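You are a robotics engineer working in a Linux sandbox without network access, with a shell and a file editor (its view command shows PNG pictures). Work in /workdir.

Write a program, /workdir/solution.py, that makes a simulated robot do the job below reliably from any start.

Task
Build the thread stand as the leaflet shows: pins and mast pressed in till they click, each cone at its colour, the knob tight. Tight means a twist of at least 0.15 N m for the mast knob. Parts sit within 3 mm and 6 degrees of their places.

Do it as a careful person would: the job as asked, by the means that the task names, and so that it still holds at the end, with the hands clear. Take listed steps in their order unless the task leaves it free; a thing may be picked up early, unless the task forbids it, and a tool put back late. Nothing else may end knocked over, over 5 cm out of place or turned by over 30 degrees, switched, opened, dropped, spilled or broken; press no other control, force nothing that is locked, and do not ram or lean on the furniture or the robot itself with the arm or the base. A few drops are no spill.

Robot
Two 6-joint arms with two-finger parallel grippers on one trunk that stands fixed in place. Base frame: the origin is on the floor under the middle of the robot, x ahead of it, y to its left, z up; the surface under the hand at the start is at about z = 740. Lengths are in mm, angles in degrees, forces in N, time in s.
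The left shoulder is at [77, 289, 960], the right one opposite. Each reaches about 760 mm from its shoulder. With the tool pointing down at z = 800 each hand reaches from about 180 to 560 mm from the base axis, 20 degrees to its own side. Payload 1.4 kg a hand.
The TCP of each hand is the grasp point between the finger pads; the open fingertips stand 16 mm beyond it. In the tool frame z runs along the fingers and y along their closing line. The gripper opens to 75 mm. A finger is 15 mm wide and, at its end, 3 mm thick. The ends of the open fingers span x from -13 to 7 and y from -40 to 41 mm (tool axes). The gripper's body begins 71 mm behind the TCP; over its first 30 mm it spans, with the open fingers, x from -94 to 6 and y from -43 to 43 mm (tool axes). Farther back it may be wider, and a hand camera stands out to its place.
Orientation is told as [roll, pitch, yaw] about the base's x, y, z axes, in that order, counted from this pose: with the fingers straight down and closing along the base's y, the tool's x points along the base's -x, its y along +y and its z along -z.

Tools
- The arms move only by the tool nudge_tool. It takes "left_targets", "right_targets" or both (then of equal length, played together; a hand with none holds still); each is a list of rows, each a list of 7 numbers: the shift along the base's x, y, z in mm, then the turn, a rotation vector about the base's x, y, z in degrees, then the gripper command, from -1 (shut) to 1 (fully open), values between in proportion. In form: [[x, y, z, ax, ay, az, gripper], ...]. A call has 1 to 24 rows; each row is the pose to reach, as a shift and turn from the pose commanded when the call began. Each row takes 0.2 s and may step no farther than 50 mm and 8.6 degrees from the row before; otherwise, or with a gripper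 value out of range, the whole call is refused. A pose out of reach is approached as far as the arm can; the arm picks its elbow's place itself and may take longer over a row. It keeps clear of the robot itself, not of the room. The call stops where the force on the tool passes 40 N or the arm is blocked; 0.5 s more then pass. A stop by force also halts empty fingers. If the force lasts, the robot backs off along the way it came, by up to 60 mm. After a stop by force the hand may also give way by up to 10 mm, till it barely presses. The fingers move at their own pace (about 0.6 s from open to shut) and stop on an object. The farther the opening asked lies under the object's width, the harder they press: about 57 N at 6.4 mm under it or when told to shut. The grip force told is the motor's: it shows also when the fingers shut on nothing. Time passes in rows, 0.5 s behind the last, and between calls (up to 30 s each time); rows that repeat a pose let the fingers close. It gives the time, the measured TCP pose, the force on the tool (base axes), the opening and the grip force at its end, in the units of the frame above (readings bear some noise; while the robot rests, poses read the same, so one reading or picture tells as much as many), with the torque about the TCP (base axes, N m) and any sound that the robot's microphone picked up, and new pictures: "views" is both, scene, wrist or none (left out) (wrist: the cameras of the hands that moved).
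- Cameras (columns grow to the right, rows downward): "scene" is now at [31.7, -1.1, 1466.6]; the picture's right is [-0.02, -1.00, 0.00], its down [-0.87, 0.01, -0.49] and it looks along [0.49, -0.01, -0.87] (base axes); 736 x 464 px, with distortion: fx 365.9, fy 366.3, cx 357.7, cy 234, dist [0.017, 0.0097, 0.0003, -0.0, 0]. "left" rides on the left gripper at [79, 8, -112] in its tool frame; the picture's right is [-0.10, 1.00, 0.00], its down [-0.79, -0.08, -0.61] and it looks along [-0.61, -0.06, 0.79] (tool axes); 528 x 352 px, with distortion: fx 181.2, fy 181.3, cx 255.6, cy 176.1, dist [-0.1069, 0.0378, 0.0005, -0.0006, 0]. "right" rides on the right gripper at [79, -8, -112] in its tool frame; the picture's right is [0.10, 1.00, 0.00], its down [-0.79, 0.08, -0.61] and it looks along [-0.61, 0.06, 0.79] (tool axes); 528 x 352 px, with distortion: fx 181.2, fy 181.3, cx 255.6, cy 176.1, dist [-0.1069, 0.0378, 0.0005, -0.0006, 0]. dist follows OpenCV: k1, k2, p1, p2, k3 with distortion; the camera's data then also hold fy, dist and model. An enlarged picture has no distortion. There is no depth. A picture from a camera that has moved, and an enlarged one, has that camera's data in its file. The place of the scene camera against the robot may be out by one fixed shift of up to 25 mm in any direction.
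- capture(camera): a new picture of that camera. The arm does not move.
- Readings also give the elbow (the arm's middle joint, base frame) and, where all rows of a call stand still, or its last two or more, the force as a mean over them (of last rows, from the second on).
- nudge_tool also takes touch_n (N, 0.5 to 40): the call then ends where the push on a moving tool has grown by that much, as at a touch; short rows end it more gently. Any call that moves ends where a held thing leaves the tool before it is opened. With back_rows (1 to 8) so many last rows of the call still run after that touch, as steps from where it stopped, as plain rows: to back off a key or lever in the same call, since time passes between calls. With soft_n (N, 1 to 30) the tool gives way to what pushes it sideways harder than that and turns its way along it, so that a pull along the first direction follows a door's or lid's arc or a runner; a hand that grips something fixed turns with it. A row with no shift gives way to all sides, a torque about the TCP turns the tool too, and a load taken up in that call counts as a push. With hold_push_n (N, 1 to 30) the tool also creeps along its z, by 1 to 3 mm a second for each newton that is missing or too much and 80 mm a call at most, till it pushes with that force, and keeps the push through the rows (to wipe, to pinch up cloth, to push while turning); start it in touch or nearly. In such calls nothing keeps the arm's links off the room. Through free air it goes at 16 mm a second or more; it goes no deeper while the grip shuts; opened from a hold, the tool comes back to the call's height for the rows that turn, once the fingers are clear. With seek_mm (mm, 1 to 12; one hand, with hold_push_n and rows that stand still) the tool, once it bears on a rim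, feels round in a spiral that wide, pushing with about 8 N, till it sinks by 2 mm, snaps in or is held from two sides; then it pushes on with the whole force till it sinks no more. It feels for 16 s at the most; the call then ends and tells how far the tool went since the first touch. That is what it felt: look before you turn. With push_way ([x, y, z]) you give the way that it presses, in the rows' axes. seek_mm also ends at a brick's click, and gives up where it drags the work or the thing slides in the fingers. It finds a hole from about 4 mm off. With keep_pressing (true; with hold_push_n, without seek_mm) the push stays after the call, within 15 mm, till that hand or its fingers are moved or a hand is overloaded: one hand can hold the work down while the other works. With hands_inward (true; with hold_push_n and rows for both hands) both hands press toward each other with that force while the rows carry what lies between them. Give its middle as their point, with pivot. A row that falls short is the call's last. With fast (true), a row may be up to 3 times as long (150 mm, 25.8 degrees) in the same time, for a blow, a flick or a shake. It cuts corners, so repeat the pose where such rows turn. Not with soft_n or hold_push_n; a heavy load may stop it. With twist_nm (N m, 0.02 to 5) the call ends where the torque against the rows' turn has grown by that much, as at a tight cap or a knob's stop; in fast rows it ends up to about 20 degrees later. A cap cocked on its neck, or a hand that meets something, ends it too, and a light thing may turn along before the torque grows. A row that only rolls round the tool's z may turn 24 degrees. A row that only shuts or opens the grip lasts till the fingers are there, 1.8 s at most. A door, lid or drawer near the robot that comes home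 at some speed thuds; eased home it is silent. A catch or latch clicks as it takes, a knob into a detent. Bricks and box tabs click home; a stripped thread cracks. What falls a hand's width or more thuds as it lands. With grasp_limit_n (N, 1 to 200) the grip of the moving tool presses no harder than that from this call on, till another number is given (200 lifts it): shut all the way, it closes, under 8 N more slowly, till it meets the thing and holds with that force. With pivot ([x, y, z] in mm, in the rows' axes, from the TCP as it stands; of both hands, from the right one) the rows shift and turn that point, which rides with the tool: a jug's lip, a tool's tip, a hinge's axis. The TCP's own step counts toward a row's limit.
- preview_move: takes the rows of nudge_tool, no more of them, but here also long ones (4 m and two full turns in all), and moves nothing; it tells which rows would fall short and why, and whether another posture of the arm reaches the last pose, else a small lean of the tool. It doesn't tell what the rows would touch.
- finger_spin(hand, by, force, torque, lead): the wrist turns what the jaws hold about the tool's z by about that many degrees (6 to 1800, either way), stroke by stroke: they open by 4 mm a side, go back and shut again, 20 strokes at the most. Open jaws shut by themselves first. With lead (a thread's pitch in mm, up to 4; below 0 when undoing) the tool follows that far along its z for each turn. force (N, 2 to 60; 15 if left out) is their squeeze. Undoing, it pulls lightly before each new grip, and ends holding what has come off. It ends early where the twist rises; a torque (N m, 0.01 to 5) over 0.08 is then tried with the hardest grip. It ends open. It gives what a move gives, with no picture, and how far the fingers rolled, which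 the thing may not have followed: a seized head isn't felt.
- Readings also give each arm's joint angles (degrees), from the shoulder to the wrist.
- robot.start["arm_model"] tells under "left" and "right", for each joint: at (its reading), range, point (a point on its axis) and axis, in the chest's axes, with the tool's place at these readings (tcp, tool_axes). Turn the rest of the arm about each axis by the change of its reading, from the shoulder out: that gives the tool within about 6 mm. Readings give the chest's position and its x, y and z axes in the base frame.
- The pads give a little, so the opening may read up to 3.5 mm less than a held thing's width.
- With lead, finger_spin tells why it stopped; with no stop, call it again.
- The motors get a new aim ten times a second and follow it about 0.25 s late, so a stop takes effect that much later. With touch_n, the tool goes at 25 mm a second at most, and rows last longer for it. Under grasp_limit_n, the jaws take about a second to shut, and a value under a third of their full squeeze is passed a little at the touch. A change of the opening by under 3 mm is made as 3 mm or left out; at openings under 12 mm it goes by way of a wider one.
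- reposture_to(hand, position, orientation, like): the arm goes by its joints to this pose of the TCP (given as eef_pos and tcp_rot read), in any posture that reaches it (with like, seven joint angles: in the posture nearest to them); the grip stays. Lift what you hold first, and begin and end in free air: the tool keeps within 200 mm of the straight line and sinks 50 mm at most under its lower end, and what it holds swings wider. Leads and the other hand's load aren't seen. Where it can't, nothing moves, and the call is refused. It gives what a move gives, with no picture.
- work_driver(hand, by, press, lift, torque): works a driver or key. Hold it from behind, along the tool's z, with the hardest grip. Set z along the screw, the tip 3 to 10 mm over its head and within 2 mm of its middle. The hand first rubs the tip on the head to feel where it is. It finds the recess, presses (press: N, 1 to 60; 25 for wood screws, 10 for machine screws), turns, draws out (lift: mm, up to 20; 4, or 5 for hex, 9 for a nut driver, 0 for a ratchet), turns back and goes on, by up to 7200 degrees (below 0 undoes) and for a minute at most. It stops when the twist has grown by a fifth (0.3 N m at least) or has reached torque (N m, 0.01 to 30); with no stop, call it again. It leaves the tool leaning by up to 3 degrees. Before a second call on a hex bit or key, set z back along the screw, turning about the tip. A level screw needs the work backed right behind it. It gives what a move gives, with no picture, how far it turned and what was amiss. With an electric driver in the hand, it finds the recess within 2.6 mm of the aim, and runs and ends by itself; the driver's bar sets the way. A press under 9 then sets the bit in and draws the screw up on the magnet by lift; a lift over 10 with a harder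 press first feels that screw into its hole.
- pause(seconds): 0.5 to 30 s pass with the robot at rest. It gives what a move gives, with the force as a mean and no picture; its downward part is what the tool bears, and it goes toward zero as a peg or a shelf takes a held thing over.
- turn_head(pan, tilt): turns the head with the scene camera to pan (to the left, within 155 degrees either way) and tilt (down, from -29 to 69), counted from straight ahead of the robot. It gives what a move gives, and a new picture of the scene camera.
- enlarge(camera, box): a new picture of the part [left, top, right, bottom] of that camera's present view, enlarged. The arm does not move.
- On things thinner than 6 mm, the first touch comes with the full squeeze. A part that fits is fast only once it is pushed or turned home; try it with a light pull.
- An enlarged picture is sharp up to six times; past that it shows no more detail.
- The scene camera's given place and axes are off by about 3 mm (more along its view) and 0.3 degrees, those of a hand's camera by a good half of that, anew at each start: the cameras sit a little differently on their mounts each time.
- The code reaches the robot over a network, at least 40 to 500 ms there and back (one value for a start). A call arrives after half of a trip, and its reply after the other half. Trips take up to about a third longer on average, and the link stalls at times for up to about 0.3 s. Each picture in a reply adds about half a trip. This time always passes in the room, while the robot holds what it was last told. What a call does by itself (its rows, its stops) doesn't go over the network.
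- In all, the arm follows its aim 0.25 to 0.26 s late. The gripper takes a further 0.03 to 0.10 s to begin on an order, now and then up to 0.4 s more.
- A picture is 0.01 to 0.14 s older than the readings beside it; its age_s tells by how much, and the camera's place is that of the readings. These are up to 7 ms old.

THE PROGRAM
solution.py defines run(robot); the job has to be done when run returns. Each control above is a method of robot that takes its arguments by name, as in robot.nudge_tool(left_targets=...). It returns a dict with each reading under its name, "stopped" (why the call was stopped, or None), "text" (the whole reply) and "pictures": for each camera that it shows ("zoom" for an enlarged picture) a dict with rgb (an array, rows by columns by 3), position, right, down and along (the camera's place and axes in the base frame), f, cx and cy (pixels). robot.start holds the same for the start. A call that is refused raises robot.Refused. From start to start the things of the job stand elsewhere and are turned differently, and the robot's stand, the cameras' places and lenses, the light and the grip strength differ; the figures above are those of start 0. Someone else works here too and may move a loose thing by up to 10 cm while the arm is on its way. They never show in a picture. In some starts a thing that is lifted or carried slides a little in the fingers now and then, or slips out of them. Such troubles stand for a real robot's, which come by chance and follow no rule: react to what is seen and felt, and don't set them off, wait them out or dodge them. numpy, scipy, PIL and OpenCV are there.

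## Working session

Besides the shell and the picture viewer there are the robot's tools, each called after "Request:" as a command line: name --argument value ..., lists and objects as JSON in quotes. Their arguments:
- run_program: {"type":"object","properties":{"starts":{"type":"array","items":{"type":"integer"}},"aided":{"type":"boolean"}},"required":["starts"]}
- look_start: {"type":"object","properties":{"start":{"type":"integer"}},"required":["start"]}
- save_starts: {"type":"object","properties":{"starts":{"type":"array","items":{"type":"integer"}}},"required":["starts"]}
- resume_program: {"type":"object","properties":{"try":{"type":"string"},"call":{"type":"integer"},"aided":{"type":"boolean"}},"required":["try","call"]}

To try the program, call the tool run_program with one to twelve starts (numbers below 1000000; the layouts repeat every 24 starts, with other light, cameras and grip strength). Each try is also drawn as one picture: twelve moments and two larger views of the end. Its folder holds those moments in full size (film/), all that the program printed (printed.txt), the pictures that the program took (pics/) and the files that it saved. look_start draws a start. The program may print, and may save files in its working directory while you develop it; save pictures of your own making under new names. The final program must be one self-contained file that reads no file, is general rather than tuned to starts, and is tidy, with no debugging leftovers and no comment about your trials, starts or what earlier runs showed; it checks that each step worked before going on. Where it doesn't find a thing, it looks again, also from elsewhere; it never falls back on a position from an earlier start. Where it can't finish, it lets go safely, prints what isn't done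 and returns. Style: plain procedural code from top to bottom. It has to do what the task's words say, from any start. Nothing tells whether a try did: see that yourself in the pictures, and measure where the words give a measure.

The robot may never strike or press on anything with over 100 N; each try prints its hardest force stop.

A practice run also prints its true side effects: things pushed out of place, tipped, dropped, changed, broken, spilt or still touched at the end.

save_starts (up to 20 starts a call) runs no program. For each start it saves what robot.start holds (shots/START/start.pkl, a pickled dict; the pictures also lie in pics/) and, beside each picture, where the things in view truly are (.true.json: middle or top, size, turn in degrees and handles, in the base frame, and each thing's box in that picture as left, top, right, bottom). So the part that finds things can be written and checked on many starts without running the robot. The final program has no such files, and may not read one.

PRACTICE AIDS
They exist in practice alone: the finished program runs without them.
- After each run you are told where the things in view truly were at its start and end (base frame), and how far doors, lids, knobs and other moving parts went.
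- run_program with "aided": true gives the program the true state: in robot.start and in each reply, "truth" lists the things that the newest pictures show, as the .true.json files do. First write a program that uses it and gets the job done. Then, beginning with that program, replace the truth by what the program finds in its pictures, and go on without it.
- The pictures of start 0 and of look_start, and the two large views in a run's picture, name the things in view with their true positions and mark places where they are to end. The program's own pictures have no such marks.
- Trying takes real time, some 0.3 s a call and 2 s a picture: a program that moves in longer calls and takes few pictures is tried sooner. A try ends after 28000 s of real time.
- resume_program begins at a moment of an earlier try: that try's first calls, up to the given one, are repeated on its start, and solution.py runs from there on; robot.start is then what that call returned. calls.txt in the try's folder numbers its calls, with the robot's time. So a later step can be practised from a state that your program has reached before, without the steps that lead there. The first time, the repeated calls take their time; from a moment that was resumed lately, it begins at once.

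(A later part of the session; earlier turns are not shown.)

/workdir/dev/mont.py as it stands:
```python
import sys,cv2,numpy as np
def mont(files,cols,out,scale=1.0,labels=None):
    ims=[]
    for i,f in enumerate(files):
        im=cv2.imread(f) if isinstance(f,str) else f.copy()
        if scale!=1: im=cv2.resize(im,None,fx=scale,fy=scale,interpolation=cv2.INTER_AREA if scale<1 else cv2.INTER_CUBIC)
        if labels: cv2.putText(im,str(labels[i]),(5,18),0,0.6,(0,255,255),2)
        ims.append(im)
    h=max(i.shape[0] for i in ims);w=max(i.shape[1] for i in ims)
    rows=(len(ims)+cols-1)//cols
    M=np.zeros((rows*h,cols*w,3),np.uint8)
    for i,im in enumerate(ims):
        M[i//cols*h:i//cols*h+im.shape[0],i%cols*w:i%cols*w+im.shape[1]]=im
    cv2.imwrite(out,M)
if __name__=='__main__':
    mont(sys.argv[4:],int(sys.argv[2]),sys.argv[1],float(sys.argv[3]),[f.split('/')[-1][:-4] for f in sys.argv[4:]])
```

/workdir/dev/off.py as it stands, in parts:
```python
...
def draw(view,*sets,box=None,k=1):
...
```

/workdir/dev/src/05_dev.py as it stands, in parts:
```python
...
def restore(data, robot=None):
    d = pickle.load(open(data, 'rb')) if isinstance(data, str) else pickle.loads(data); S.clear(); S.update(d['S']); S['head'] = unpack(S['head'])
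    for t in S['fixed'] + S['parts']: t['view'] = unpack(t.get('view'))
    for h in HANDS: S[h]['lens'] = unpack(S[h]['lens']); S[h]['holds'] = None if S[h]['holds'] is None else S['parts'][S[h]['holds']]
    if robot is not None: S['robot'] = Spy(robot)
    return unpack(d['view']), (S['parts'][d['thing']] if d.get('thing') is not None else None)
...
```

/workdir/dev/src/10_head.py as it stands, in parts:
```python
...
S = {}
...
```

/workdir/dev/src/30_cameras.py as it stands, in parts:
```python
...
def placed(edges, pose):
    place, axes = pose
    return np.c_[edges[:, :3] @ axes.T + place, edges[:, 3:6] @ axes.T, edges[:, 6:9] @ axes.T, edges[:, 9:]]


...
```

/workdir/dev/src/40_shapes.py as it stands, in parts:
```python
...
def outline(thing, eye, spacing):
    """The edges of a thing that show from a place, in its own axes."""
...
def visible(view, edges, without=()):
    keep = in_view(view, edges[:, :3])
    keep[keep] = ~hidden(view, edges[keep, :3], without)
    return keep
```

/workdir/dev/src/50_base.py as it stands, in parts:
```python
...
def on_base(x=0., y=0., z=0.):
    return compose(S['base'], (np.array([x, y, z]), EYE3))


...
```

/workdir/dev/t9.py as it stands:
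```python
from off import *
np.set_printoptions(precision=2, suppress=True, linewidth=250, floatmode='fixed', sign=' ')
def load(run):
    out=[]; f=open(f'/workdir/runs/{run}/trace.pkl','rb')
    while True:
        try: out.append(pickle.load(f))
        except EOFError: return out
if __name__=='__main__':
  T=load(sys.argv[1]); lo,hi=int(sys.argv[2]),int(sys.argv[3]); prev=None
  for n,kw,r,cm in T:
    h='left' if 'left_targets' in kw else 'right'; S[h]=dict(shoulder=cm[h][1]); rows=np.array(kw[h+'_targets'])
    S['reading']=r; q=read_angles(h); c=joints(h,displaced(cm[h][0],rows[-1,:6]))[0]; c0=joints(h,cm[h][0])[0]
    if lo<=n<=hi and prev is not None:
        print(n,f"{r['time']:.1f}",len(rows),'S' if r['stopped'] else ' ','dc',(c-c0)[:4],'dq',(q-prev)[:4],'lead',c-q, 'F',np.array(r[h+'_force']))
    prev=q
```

```bash
cd /workdir; cat runs/018_start13/log.txt | cut -c1-260
```

```text
[246 396s] travel left 885 0 5.0 16
[249 402s] say mount left [  79.4    8.  -112.5] [ 1.4  1.8 -0.4] 0.61
[250 402s] locate left [-10.2  -4.9   3.4   0.6   1.3   0.1] 0.99 258 
[250 402s] travel left 885 0 5.0 5
[253 407s] say mount left [  79.1    8.3 -112.7] [ 2.   1.7 -0.4] 0.63
[254 407s] locate left [ 0.8  1.8 -1.3 -0.  -0.1 -0.1] 0.96 244 
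[254 407s] travel left 885 0 5.0 6
[257 412s] say mount left [  79.3    8.2 -113.1] [1.7 1.8 0. ] 0.64
[258 412s] locate left [ 0.6  0.9  1.1 -0.1  0.   0.1] 1.0 263 
[258 412s] travel left 885 0 5.0 18
[259 418s] travel right 885 0 5.0 19
[262 424s] say mount right [  79.5   -8.3 -112.3] [ 1.   1.7 -0.8] 0.47
[263 424s] locate right [-19.8   5.    0.    4.6  -2.1   2.7] 0.99 254 
[263 424s] travel right 885 0 5.0 6
[266 429s] say mount right [  79.    -8.6 -112.1] [ 1.9  1.9 -1.9] 0.58
[267 429s] locate right [-0.2 -3.6 -3.9 -0.1 -0.3  0.2] 0.99 267 
[267 429s] travel right 885 0 5.0 7
[270 434s] say mount right [  79.8   -8.4 -112.5] [ 1.1  1.7 -1.6] 0.53
[271 434s] locate right [ 0.5 -2.6  0.   0.  -0.6 -0.2] 0.99 252 
[271 434s] travel right 885 0 5.0 21
[274 441s] say inspect knob 0.95 0.68 [-2.4  0.4 -0.  -0.1  0.  -0. ]
[274 441s] ==== PLAN knob left 9.77 from [-124. -229.  -18.] up to [  0.   0. 162.] last grip [-4.6  4.6 20.7] tilt 23 margin 49 J [63. 58. 66. 33. 97. 16.] > tilt 23 margin 61 J [ 30.  30.  72.  60.  75. -43.] cpu 2
[274 441s] travel left 970 0 2.0 28
[277 452s] locate left [-0.7  0.9 -3.1  0.2 -0.1  0. ] 1.0 99 
[278 452s] take knob [ 0.9 -0.7 -0.2 -0.5  0.3 -0. ] 0.65 0
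[279 455s] settle left 1 [ 0.2 -1.3  0.6] [-0.6  0.3 -0.1]
[281 458s] settle left 1 [ 0.2  0.7 -0.2] [ 0.1  0.1 -0.1]
[282 460s] shut left at [ 303.1 -173.3  771.5] miss [-0.2 -1.1 -0.  -0.1 -0.1  0. ] F [0.0, 0.4, 2.7] T [-0.02, -0.01, -0.01] w 23.7 g 16.8
[284 463s] travel left 970 0 2.0 14
[286 467s] locate left [-0.6 -0.3  1.2  0.1  0.1  0.1] 0.97 149 
[287 467s] held knob [-0.1 -0.1 -0.  -0.2  0.1  0.1] 0.72 w 23.7
[289 470s] locate left [ 0.3  0.2  0.6  0.  -0.1  0.1] 0.97 142 
[290 470s] held knob [ 0.5 -0.2 -0.5 -0.1  0.   0. ] 0.7 w 23.7
[293 475s] settle left 3 [ 0.5  0.5 -0.3] [ 0.1  0.2 -0.1]
[294 475s]   SAYS nudge_tool stopped in row 3 (left hand): the force on the tool changed by as much as was asked; the commanded pose now lies on the row's line, as far along as the tool got | 
[295 477s]   SAYS nudge_tool stopped in row 2 (left hand): the force on the tool changed by as much as was asked; the commanded pose now lies on the row's line, as far along as the tool got | 
[295 478s] lowered left at [431.6  56.5 953.8] miss [ 2.  -1.8  2.7 -0.5 -0.7  0.1] F [-2.4, 1.8, -1.6] T [0.0, -0.03, -0.02] w 23.7 g 17.0
[296 478s]   SAYS nudge_tool None | the left tool went since the first touch: [0.3, 0.2, 0.0]
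[296 496s] sought left at [431.6  57.1 952.1] miss [ 2.  -1.2  1.  -2.2 -1.9  0. ] F [0.6, 0.5, 11.6] T [-0.03, 0.03, -0.02] w 23.7 g 17.1
[299 499s]   SAYS nudge_tool None | heard: thud
[299 500s] travel left 885 0 1.8 22
[302 506s] say inspect knob -0.67 0.13 [ 1.2  0.6  0.  -0.   0.  -0. ]
[302 506s] found knob 0.0
[302 506s] found knob 0.0
[302 506s] travel right 885 0 5.0 7
[303 506s]   SAYS nudge_tool None | right hand out of reach, approached as far as the arm can: row 4 (row 4: joint 4 at its end (1 is at the shoulder); short by 10.0 mm and 2.0 degrees)
[304 509s] locate right [ 1.1  1.1  1.4  0.5 -0.4 -0.4] 0.91 183 
[305 509s] found knob 0.0
[305 509s] travel right 885 0 5.0 5
[307 512s] locate right [-1.4  0.7  0.8  0.3 -0.1 -0.3] 0.97 270 
[308 512s] found knob 0.0
[308 512s] travel right 885 0 5.0 10
[310 517s] locate right [-1.3  0.8 -0.6  0.4 -0.   0. ] 0.99 72 
[311 517s] found knob 0.0
[311 517s] travel right 885 0 5.0 5
[313 520s] locate right [-0.6  0.6  0.3 -0.  -0.1 -0.1] 0.96 243 
[314 520s] found knob 0.0
[314 520s] travel right 885 0 5.0 14
[315 525s] travel left 885 0 5.0 14
[317 529s] locate left [ 1.   0.  -0.1 -0.1 -0.3 -0. ] 0.32 24 FAILED
[318 529s] found knob 0.0
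[318 529s] travel left 885 0 5.0 5
[320 533s] locate left [-0.3 -1.1  0.3 -0.3 -0.3  0.1] 1.0 301 
[321 533s] found knob 0.0
[321 533s] travel left 885 0 5.0 10
[323 537s] locate left [-0.6 -0.5  0.2 -0.   0.1 -0.2] 0.23 46 FAILED
[324 537s] found knob 0.0
[324 537s] travel left 885 0 5.0 5
[326 540s] locate left [ 0.9 -1.7  0.7 -0.4 -0.3  0.4] 1.0 223 
[327 540s] found knob 0.0
[327 540s] travel left 885 0 5.0 6
[329 544s] found knob 0.0
[329 544s] travel right 885 0 5.0 7
[331 547s] locate right [ 0.7  0.4  0.5  0.  -0.4 -0.4] 0.79 196 
[332 547s] found knob 0.0
[332 547s] travel right 885 0 5.0 4
[334 550s] locate right [-0.9  0.4  0.2 -0.   0.  -0.2] 0.98 268 
[335 550s] found knob 0.0
[335 550s] travel right 885 0 5.0 10
[337 555s] locate right [-0.8  0.4 -0.3  0.2 -0.   0. ] 1.0 62 
[338 555s] found knob 0.0
[338 555s] travel right 885 0 5.0 5
[340 558s] locate right [-0.3  0.2  0.2 -0.1 -0.1 -0.1] 0.97 239 
[341 558s] found knob 0.0
[341 558s] travel right 885 0 5.0 14
[342 563s] travel left 885 0 5.0 14
[344 567s] locate left [ 0.7 -0.4 -0.3 -0.2 -0.3  0.1] 0.52 40 
[345 567s] found knob 0.0
[345 567s] travel left 885 0 5.0 5
[347 570s] locate left [-0.8 -0.3  0.1 -0.1 -0.2 -0. ] 1.0 289 
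[348 570s] found knob 0.0
[348 570s] travel left 885 0 5.0 10
[350 575s] locate left [ 0.4  0.4  0.5 -0.1 -0.6  0.3] 0.94 191 
[351 575s] found knob 0.0
[351 575s] travel left 885 0 5.0 5
[353 578s] locate left [-0.1 -0.9  0.1 -0.2 -0.2  0.2] 0.94 208 
[354 578s] found knob 0.0
[354 578s] travel left 885 0 5.0 6
[356 582s] found knob 0.0
[356 582s] travel right 885 0 5.0 7
[357 582s]   SAYS nudge_tool None | right hand out of reach, approached as far as the arm can: row 5 (row 5: joint 4 at its end (1 is at the shoulder); short by 28.0 mm and 6.0 degrees)
[358 584s] locate right [ 0.1  0.2 -0.2 -0.1 -0.3 -0.1] 0.97 209 
[359 584s] found knob 0.0
[359 584s] travel right 885 0 5.0 5
[361 588s] locate right [-0.5  0.3  0.1  0.  -0.  -0.1] 0.98 274 
[362 588s] found knob 0.0
[362 588s] travel right 885 0 5.0 10
[364 592s] locate right [-0.7  0.3 -0.2  0.2 -0.   0. ] 1.0 55 
[365 592s] found knob 0.0
[365 592s] travel right 885 0 5.0 5
[367 595s] locate right [-0.2  0.2  0.1 -0.1 -0.   0. ] 0.97 244 
[368 595s] found knob 0.0
[368 595s] travel right 885 0 5.0 14
[369 600s] travel left 885 0 5.0 14
[371 604s] locate left [ 0.7 -0.4 -0.3 -0.2 -0.4  0.2] 0.84 65 
[372 604s] found knob 0.0
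[372 604s] travel left 885 0 5.0 5
[374 608s] locate left [-0.8 -0.2  0.2  0.1 -0.1 -0.1] 1.0 290 
[375 608s] found knob 0.0
[375 608s] travel left 885 0 5.0 10
[377 612s] locate left [-0.1  0.3  0.3 -0.1 -0.5  0.2] 0.96 201 
[378 612s] found knob 0.0
[378 612s] travel left 885 0 5.0 5
[380 615s] locate left [-0.3 -0.8  0.1 -0.2 -0.1  0.1] 1.0 223 
[381 615s] found knob 0.0
[381 615s] travel left 885 0 5.0 6
[383 619s] found knob 0.0
[383 619s] travel right 885 0 5.0 7
[384 619s]   SAYS nudge_tool None | right hand out of reach, approached as far as the arm can: row 5 (row 5: joint 4 at its end (1 is at the shoulder); short by 29.0 mm and 6.0 degrees)
[385 622s] locate right [ 0.   0.4 -0.2 -0.  -0.3 -0. ] 0.97 207 
[386 622s] found knob 0.0
[386 622s] travel right 885 0 5.0 5
[388 625s] locate right [-0.4  0.4  0.  -0.   0.  -0.1] 0.99 275 
[389 625s] found knob 0.0
[389 625s] travel right 885 0 5.0 10
[391 629s] locate right [-0.4  0.1 -0.1  0.1  0.  -0.1] 1.0 61 
[392 629s] found knob 0.0
[392 629s] travel right 885 0 5.0 5
[394 632s] locate right [-0.   0.3  0.  -0.1 -0.1  0.1] 0.96 242 
[395 632s] found knob 0.0
[395 632s] travel right 885 0 5.0 14
[396 638s] travel left 885 0 5.0 14
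[398 642s] locate left [ 0.4 -0.3 -0.  -0.1 -0.4  0.2] 0.91 74 
[399 642s] found knob 0.0
[399 642s] travel left 885 0 5.0 5
[401 645s] locate left [-0.7 -0.1  0.1  0.2 -0.1 -0. ] 1.0 293 
[402 645s] found knob 0.0
[402 645s] travel left 885 0 5.0 10
[404 650s] locate left [-0.4  0.1  0.3 -0.  -0.5  0.1] 0.99 204 
[405 650s] found knob 0.0
[405 650s] travel left 885 0 5.0 5
[407 653s] locate left [-0.2 -0.7 -0.  -0.2 -0.1  0.2] 0.97 216 
[408 653s] found knob 0.0
[408 653s] travel left 885 0 5.0 6
[410 656s] found knob 0.0
[410 656s] travel right 885 0 5.0 7
[411 656s]   SAYS nudge_tool None | right hand out of reach, approached as far as the arm can: row 5 (row 5: joint 4 at its end (1 is at the shoulder); short by 27.0 mm and 6.0 degrees)
[412 659s] locate right [-0.   0.2 -0.2 -0.1 -0.3 -0.1] 0.99 213 
[413 659s] found knob 0.0
[413 659s] travel right 885 0 5.0 5
[415 662s] locate right [-0.4  0.3  0.1 -0.   0.  -0.2] 0.99 273 
[416 662s] found knob 0.0
[416 662s] travel right 885 0 5.0 10
[418 666s] locate right [-0.4  0.1 -0.1  0.1  0.   0. ] 1.0 57 
[419 666s] found knob 0.0
[419 666s] travel right 885 0 5.0 5
[421 670s] locate right [-0.1  0.3  0.  -0.2 -0.  -0.1] 0.97 246 
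[422 670s] found knob 0.0
[422 670s] travel right 885 0 5.0 14
[423 675s] travel left 885 0 5.0 14
[425 679s] locate left [ 0.4 -0.3 -0.1 -0.1 -0.3  0.2] 0.9 69 
[426 679s] found knob 0.0
[426 679s] travel left 885 0 5.0 5
[428 682s] locate left [-0.8 -0.   0.   0.1 -0.   0. ] 1.0 300 
[429 682s] found knob 0.0
[429 682s] travel left 885 0 5.0 10
[431 687s] locate left [-0.3  0.1  0.2 -0.  -0.5  0.1] 0.98 204 
[432 687s] found knob 0.0
[432 687s] travel left 885 0 5.0 5
[434 690s] locate left [-0.3 -0.6  0.  -0.1 -0.1  0.2] 1.0 225 
[435 690s] found knob 0.0
[435 690s] travel left 885 0 5.0 6
[437 694s] found knob 0.0
[437 694s] travel right 885 0 5.0 7
[438 694s]   SAYS nudge_tool None | right hand out of reach, approached as far as the arm can: row 6 (row 6: joint 4 at its end (1 is at the shoulder); short by 26.0 mm and 6.0 degrees)
[439 696s] locate right [ 0.   0.3 -0.1 -0.1 -0.3 -0.1] 0.99 231 
[440 696s] found knob 0.0
[440 696s] travel right 885 0 5.0 5
[442 700s] locate right [-0.4  0.3  0.1  0.   0.  -0. ] 0.99 275 
[443 700s] found knob 0.0
[443 700s] travel right 885 0 5.0 10
[445 704s] locate right [-0.2  0.  -0.1  0.1  0.  -0.1] 1.0 68 
[446 704s] found knob 0.0
[446 704s] travel right 885 0 5.0 5
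[448 707s] locate right [-0.1  0.2  0.1 -0.1  0.   0.1] 0.97 239 
[449 707s] found knob 0.0
[449 707s] travel right 885 0 5.0 14
[450 712s] travel left 885 0 5.0 14
[452 716s] locate left [ 0.5 -0.2 -0.2 -0.2 -0.3  0. ] 0.9 70 
[453 716s] found knob 0.0
[453 716s] travel left 885 0 5.0 5
[455 720s] locate left [-0.8 -0.2 -0.   0.2  0.   0.1] 1.0 290 
[456 720s] found knob 0.0
[456 720s] travel left 885 0 5.0 10
[458 724s] locate left [-0.3  0.1  0.3 -0.  -0.5  0.2] 0.99 203 
[459 724s] found knob 0.0
[459 724s] travel left 885 0 5.0 5
[461 728s] locate left [-0.2 -0.4  0.  -0.1 -0.1  0.2] 0.95 214 
[462 728s] found knob 0.0
[462 728s] travel left 885 0 5.0 6
[464 731s] found knob 0.0
[464 731s] travel right 885 0 5.0 7
[465 731s]   SAYS nudge_tool None | right hand out of reach, approached as far as the arm can: row 5 (row 5: joint 4 at its end (1 is at the shoulder); short by 18.0 mm and 4.0 degrees)
[466 734s] locate right [-0.1  0.2 -0.1 -0.1 -0.3 -0.1] 0.98 220 
[467 734s] found knob 0.0
[467 734s] travel right 885 0 5.0 5
[469 737s] locate right [-0.4  0.3  0.1  0.   0.  -0.1] 0.99 276 
[470 737s] found knob 0.0
[470 737s] travel right 885 0 5.0 10
[472 741s] locate right [-0.1  0.1 -0.1  0.1 -0.   0. ] 1.0 61 
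[473 741s] found knob 0.0
[473 741s] travel right 885 0 5.0 5
[475 745s] locate right [-0.1  0.1  0.1 -0.2 -0.   0. ] 0.96 237 
[476 745s] found knob 0.0
[476 745s] travel right 885 0 5.0 14
[477 750s] travel left 885 0 5.0 14
[479 754s] locate left [ 0.3 -0.3 -0.1 -0.1 -0.3  0.1] 0.91 72 
[480 754s] found knob 0.0
[480 754s] travel left 885 0 5.0 5
[482 757s] locate left [-0.5 -0.2 -0.1  0.2  0.1 -0.2] 1.0 296 
[483 757s] found knob 0.0
[483 757s] travel left 885 0 5.0 10
[485 762s] locate left [-0.3  0.   0.2  0.  -0.4  0.1] 0.99 201 
[486 762s] found knob 0.0
[486 762s] travel left 885 0 5.0 5
[488 765s] locate left [-0.3 -0.5 -0.  -0.1 -0.1  0.1] 0.97 220 
[489 765s] found knob 0.0
[489 765s] travel left 885 0 5.0 6
[491 768s] found knob 0.0
[491 768s] travel right 885 0 5.0 7
[492 768s]   SAYS nudge_tool None | right hand out of reach, approached as far as the arm can: row 4 (row 4: joint 4 at its end (1 is at the shoulder); short by 19.0 mm and 4.0 degrees)
[493 771s] locate right [ 0.1  0.6 -0.2 -0.  -0.2 -0. ] 0.98 186 
[494 771s] found knob 0.0
[494 771s] travel right 885 0 5.0 6
[496 774s] locate right [-0.4  0.3  0.2 -0.   0.  -0.2] 0.99 269 
[497 774s] found knob 0.0
[497 774s] travel right 885 0 5.0 10
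[499 779s] locate right [-0.2  0.  -0.1  0.1  0.  -0.1] 1.0 65 
[500 779s] found knob 0.0
[500 779s] travel right 885 0 5.0 5
[502 782s] locate right [-0.   0.1  0.1 -0.2 -0.  -0. ] 0.97 248 
[503 782s] found knob 0.0
[503 782s] travel right 885 0 5.0 14
[504 787s] travel left 885 0 5.0 14
[506 791s] locate left [ 0.3 -0.1 -0.  -0.1 -0.3 -0. ] 0.94 76 
[507 791s] found knob 0.0
[507 791s] travel left 885 0 5.0 5
[509 795s] locate left [-0.6 -0.1 -0.   0.2  0.1 -0.2] 1.0 300 
[510 795s] found knob 0.0
[510 795s] travel left 885 0 5.0 10
[512 799s] locate left [ 0.1 -0.3 -0.  -0.  -0.4  0.1] 0.86 178 
[513 799s] found knob 0.0
[513 799s] travel left 885 0 5.0 4
[515 802s] locate left [-0.4 -0.5  0.1 -0.1 -0.   0.1] 1.0 221 
[516 802s] found knob 0.0
[516 802s] travel left 885 0 5.0 6
[518 806s] found knob 0.0
[518 806s] travel right 885 0 5.0 7
[519 806s]   SAYS nudge_tool None | right hand out of reach, approached as far as the arm can: row 2 (row 2: joint 4 at its end (1 is at the shoulder); short by 20.0 mm and 4.0 degrees)
[520 808s] locate right [-0.6 -0.3  0.2  0.1 -0.2  0.2] 0.89 76 
[521 808s] found knob 0.0
[521 808s] travel right 885 0 5.0 7
[523 811s] locate right [-0.2  0.3  0.1  0.  -0.  -0.1] 0.99 277 
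[524 811s] found knob 0.0
[524 811s] travel right 885 0 5.0 10
[526 816s] locate right [-0.2 -0.  -0.   0.1  0.  -0.1] 1.0 65 
[527 816s] found knob 0.0
[527 816s] travel right 885 0 5.0 5
[529 819s] locate right [ 0.   0.2  0.  -0.2 -0.   0. ] 0.97 244 
[530 819s] found knob 0.0
[530 819s] travel right 885 0 5.0 14
[531 824s] travel left 885 0 5.0 14
[533 828s] locate left [ 0.2 -0.2 -0.  -0.1 -0.3  0. ] 0.93 78 
[534 828s] found knob 0.0
[534 828s] travel left 885 0 5.0 5
[536 832s] locate left [-0.7 -0.1 -0.   0.2  0.1  0. ] 1.0 296 
[537 832s] found knob 0.0
[537 832s] travel left 885 0 5.0 10
[539 836s] locate left [ 0.1 -0.3 -0.  -0.  -0.4  0.1] 0.85 176 
[540 836s] found knob 0.0
[540 836s] travel left 885 0 5.0 4
[542 839s] locate left [-0.5 -0.5  0.2 -0.1  0.   0. ] 1.0 225 
[543 839s] found knob 0.0
```

```bash
cd /workdir; ls runs/018_start13 | grep -v pkl | head -20 | tr '\n' ' '; python3 dev/mont.py /tmp/a.png 2 1.0 runs/018_start13/0290_held.jpg runs/018_start13/0297_put.jpg runs/018_start13/0302_survey.jpg runs/018_start13/0302_inspect.jpg; cd dev; python3 t9.py 018_start13 288 299
```

```text
0274_inspect.jpg 0274_survey.jpg 0278_take.jpg 0287_held.jpg 0290_held.jpg 0297_put.jpg 0302_inspect.jpg 0302_survey.jpg 0317_nolocate.jpg 0323_nolocate.jpg 0329_survey.jpg 0356_survey.jpg 0383_survey.jpg 0410_survey.jpg 0437_survey.jpg 0464_survey.jpg 0491_survey.jpg 0518_survey.jpg calls.txt film 288 469.7 4   dc [ 0.09  0.31  3.09 -4.11] dq [ 0.20  0.65  1.65 -3.33] lead [-0.06 -0.08  1.32 -0.26 -0.09 -0.33] F [-2.30  1.10 -0.10]
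291 472.3 3   dc [-0.00 -0.34  1.51 -0.36] dq [ 0.03 -0.17  1.59 -0.45] lead [-0.08 -0.25  0.04 -0.18 -0.61  0.40] F [ 1.70 -0.60  0.10]
292 473.7 3   dc [ 0.01 -0.18  0.30  0.18] dq [-0.03 -0.41  0.93 -0.12] lead [-0.01 -0.01 -0.58  0.12 -0.03 -0.04] F [ 0.10  0.50 -2.00]
293 475.2 3   dc [ 0.02  0.41 -0.42 -0.12] dq [ 0.09  0.08 -0.48 -0.00] lead [-0.08  0.31 -0.06  0.00  0.02 -0.01] F [-1.70 -0.50 -0.40]
294 476.9 3 S dc [-0.09  0.30  1.48 -1.84] dq [-0.06  0.31  0.58 -1.21] lead [-0.09  0.26  0.85 -0.62 -0.40 -0.69] F [-0.70  0.60  2.00]
295 478.3 2 S dc [-0.09 -0.02  0.85 -0.62] dq [-0.01 -0.26  0.41 -0.42] lead [-0.08  0.24  0.43 -0.20 -0.49 -0.67] F [-2.40  1.80 -1.60]
296 495.7 3   dc [ 0.00  0.00  0.00  0.00] dq [-0.45 -2.07  3.95 -3.74] lead [ 0.45  2.07 -3.95  3.74  1.06  0.18] F [  0.60   0.50  11.60]
298 499.0 2   dc [ 0.00  0.00  0.00  0.00] dq [-0.04 -0.03 -0.29  0.12] lead [ 0.04  0.03  0.29 -0.12  0.25  0.06] F [-0.20 -0.20 -0.80]
299 500.4 3   dc [-0.04  0.64 -7.69  7.53] dq [ 0.06  0.56 -5.82  7.03] lead [-0.06  0.11 -1.58  0.38 -0.41  0.05] F [-2.80  1.90 -0.90]
```

View /tmp/a.png

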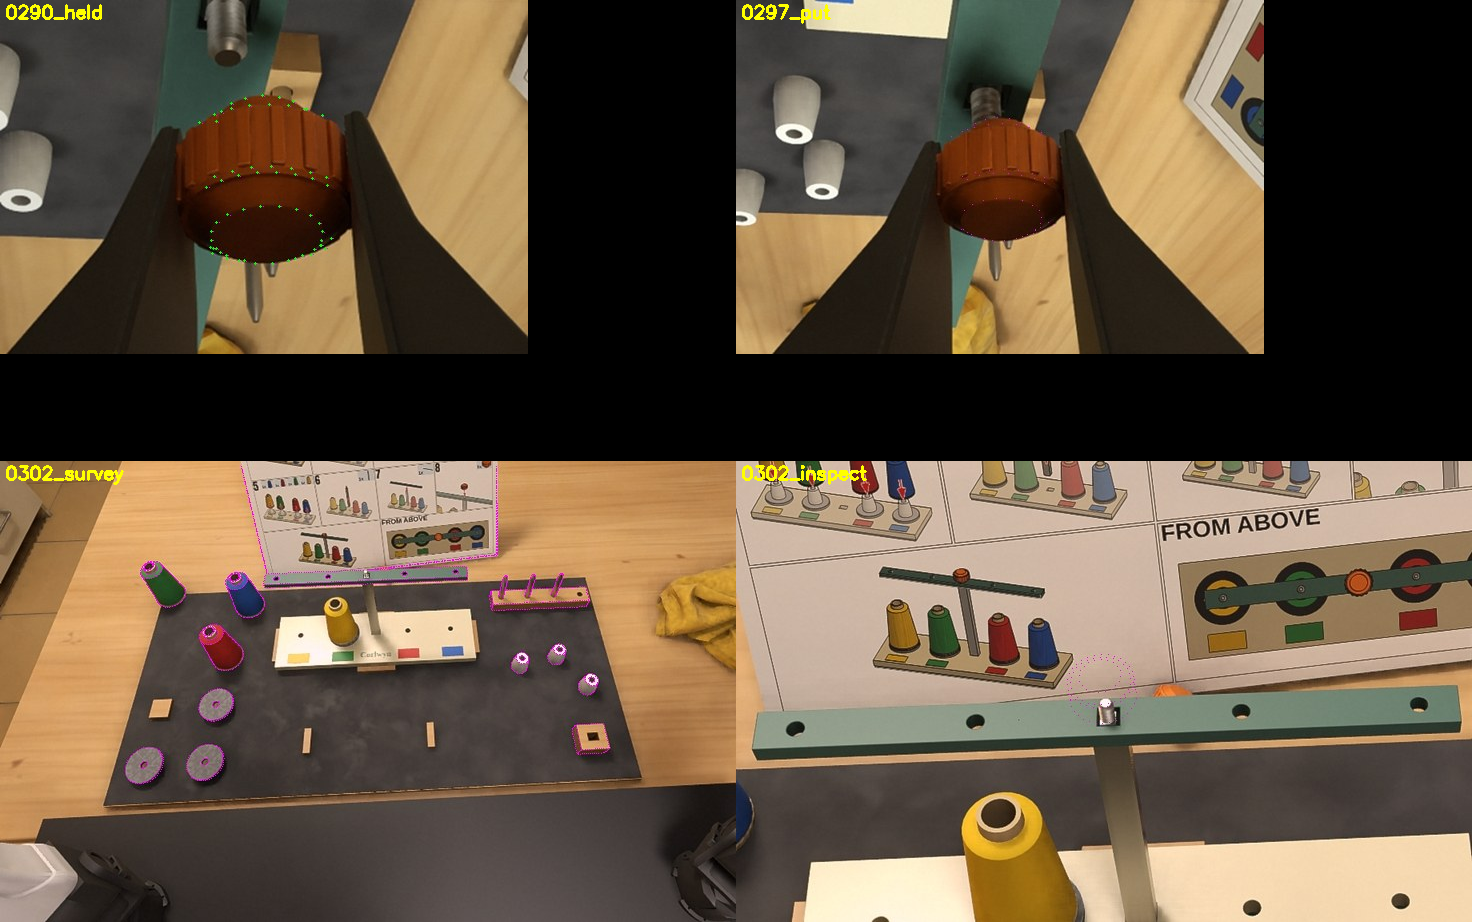

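```bash
cd /workdir; ls runs/018_start13/pics | grep png | sed -n 40,75p | tr '\n' ' '; grep -n enlarge runs/018_start13/calls.txt | sed -n 68,85p | tr '\n' ' '
```

```text
363_zoom.png 365_zoom.png 366_zoom.png 368_zoom.png 369_zoom.png 371_zoom.png 372_zoom.png 374_zoom.png 376_zoom.png 377_zoom.png 379_zoom.png 380_zoom.png 383_zoom.png 384_zoom.png 386_zoom.png 387_zoom.png 390_zoom.png 391_zoom.png 393_zoom.png 394_zoom.png 396_zoom.png 397_zoom.png 399_zoom.png 400_zoom.png 402_zoom.png 405_zoom.png 406_zoom.png 408_zoom.png 409_zoom.png 411_zoom.png 412_zoom.png 414_zoom.png 415_zoom.png 418_zoom.png 419_zoom.png 421_zoom.png 168:168 273.3 s enlarge 171:171 280.9 s enlarge 172:172 281.4 s enlarge 180:180 297.2 s enlarge 181:181 297.7 s enlarge 183:183 299.9 s enlarge 184:184 300.5 s enlarge 197:197 323.1 s enlarge 202:202 334.2 s enlarge 203:203 334.8 s enlarge 204:204 335.4 s enlarge 205:205 335.9 s enlarge 208:208 344.1 s enlarge 209:209 344.6 s enlarge 227:227 370.4 s enlarge 228:228 370.9 s enlarge 230:230 372.9 s enlarge 231:231 373.4 s enlarge 
```

```bash
cd /workdir/runs/018_start13/pics; python3 /workdir/dev/mont.py /tmp/a.png 3 0.8 $(ls *_zoom.png | awk -F_ '$1>=303 && $1<=329' | sed -n '2p;4p;6p;8p;10p;12p;14p;16p;7p')
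```

```text
(no output)
```

View /tmp/a.png

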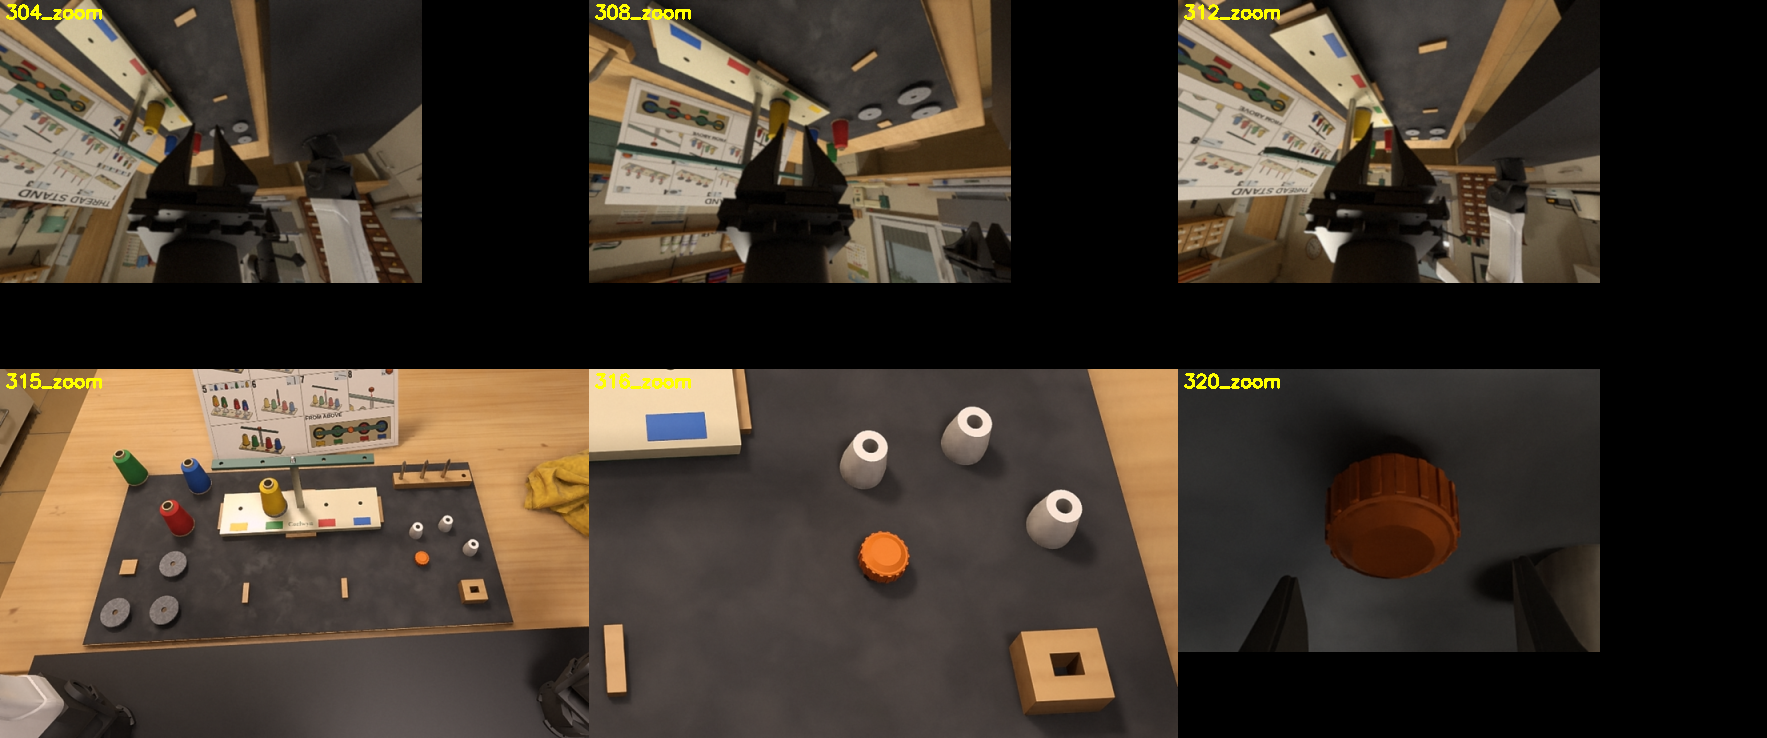

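```bash
cd /workdir/runs/018_start13/pics; python3 /workdir/dev/mont.py /tmp/a.png 4 0.75 $(ls *_zoom.png | awk -F_ '$1>=340 && $1<=378' | sed -n '1~2p' | head -12)
```

```text
(no output)
```

View /tmp/a.png

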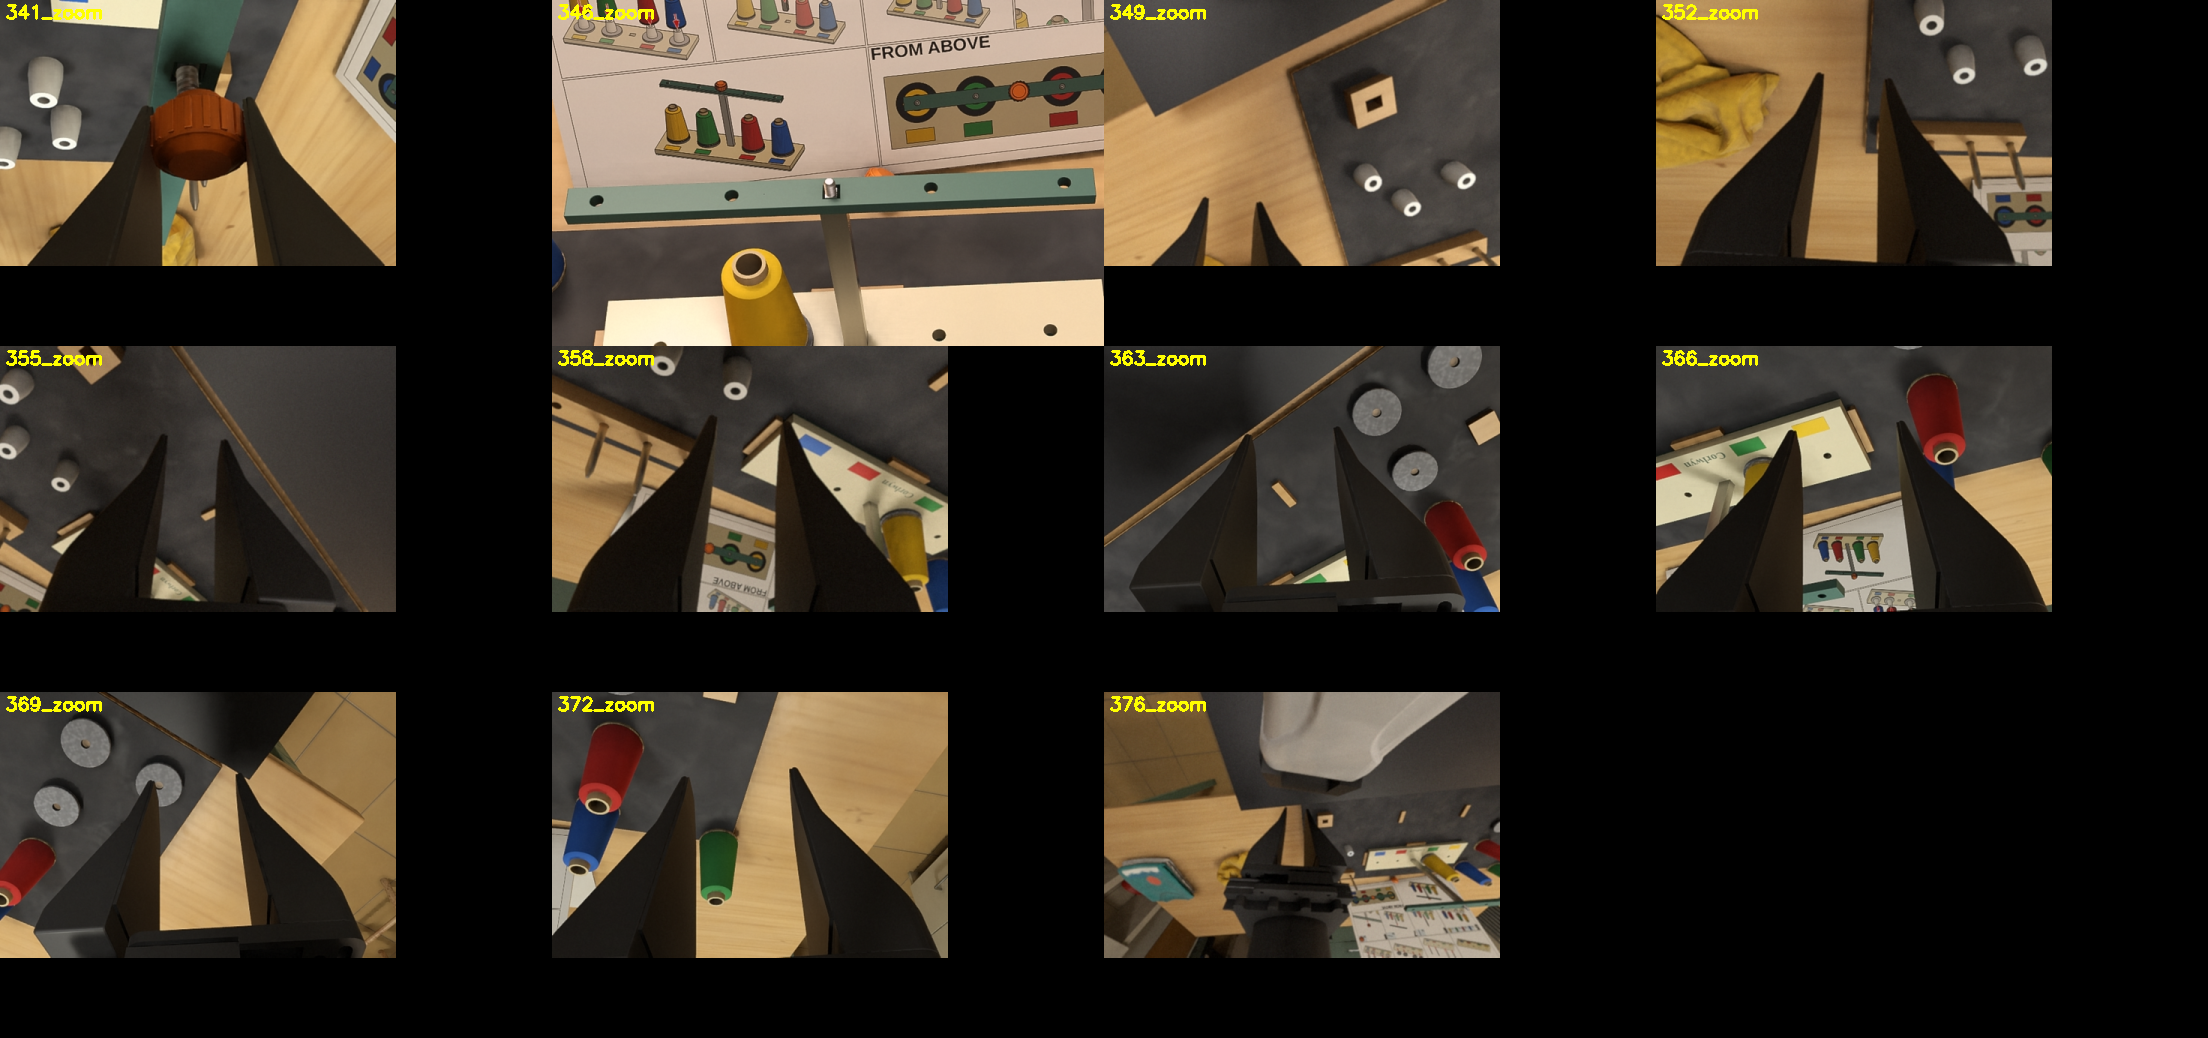

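```bash
cd /workdir/dev; cat > k2.py <<'EOF'
from off import *
out=[]
for f in ('018_start13/0287_held','018_start13/0290_held','016_start13/0264_held'):
    v,t=restore(f'/workdir/runs/{f}.pkl'); h=v['camera']
    m=[p for p in S['parts'] if p['kind']=='mast'][0]; b=[p for p in S['parts'] if p['kind']=='bar'][0]
    m['pose']=on_base(0,0,-12); b['pose']=on_base(0,0,148.3)
    E=lambda t:(lambda e:e[visible(v,e,[t])])(placed(outline(t,v['pose'][0],1),t['pose']))
    out.append(draw(v,E(m),E(b),k=1.2))
cv2.imwrite('/tmp/a.png',np.hstack(out))
EOF
python3 k2.py
```

```text
(no output)
```

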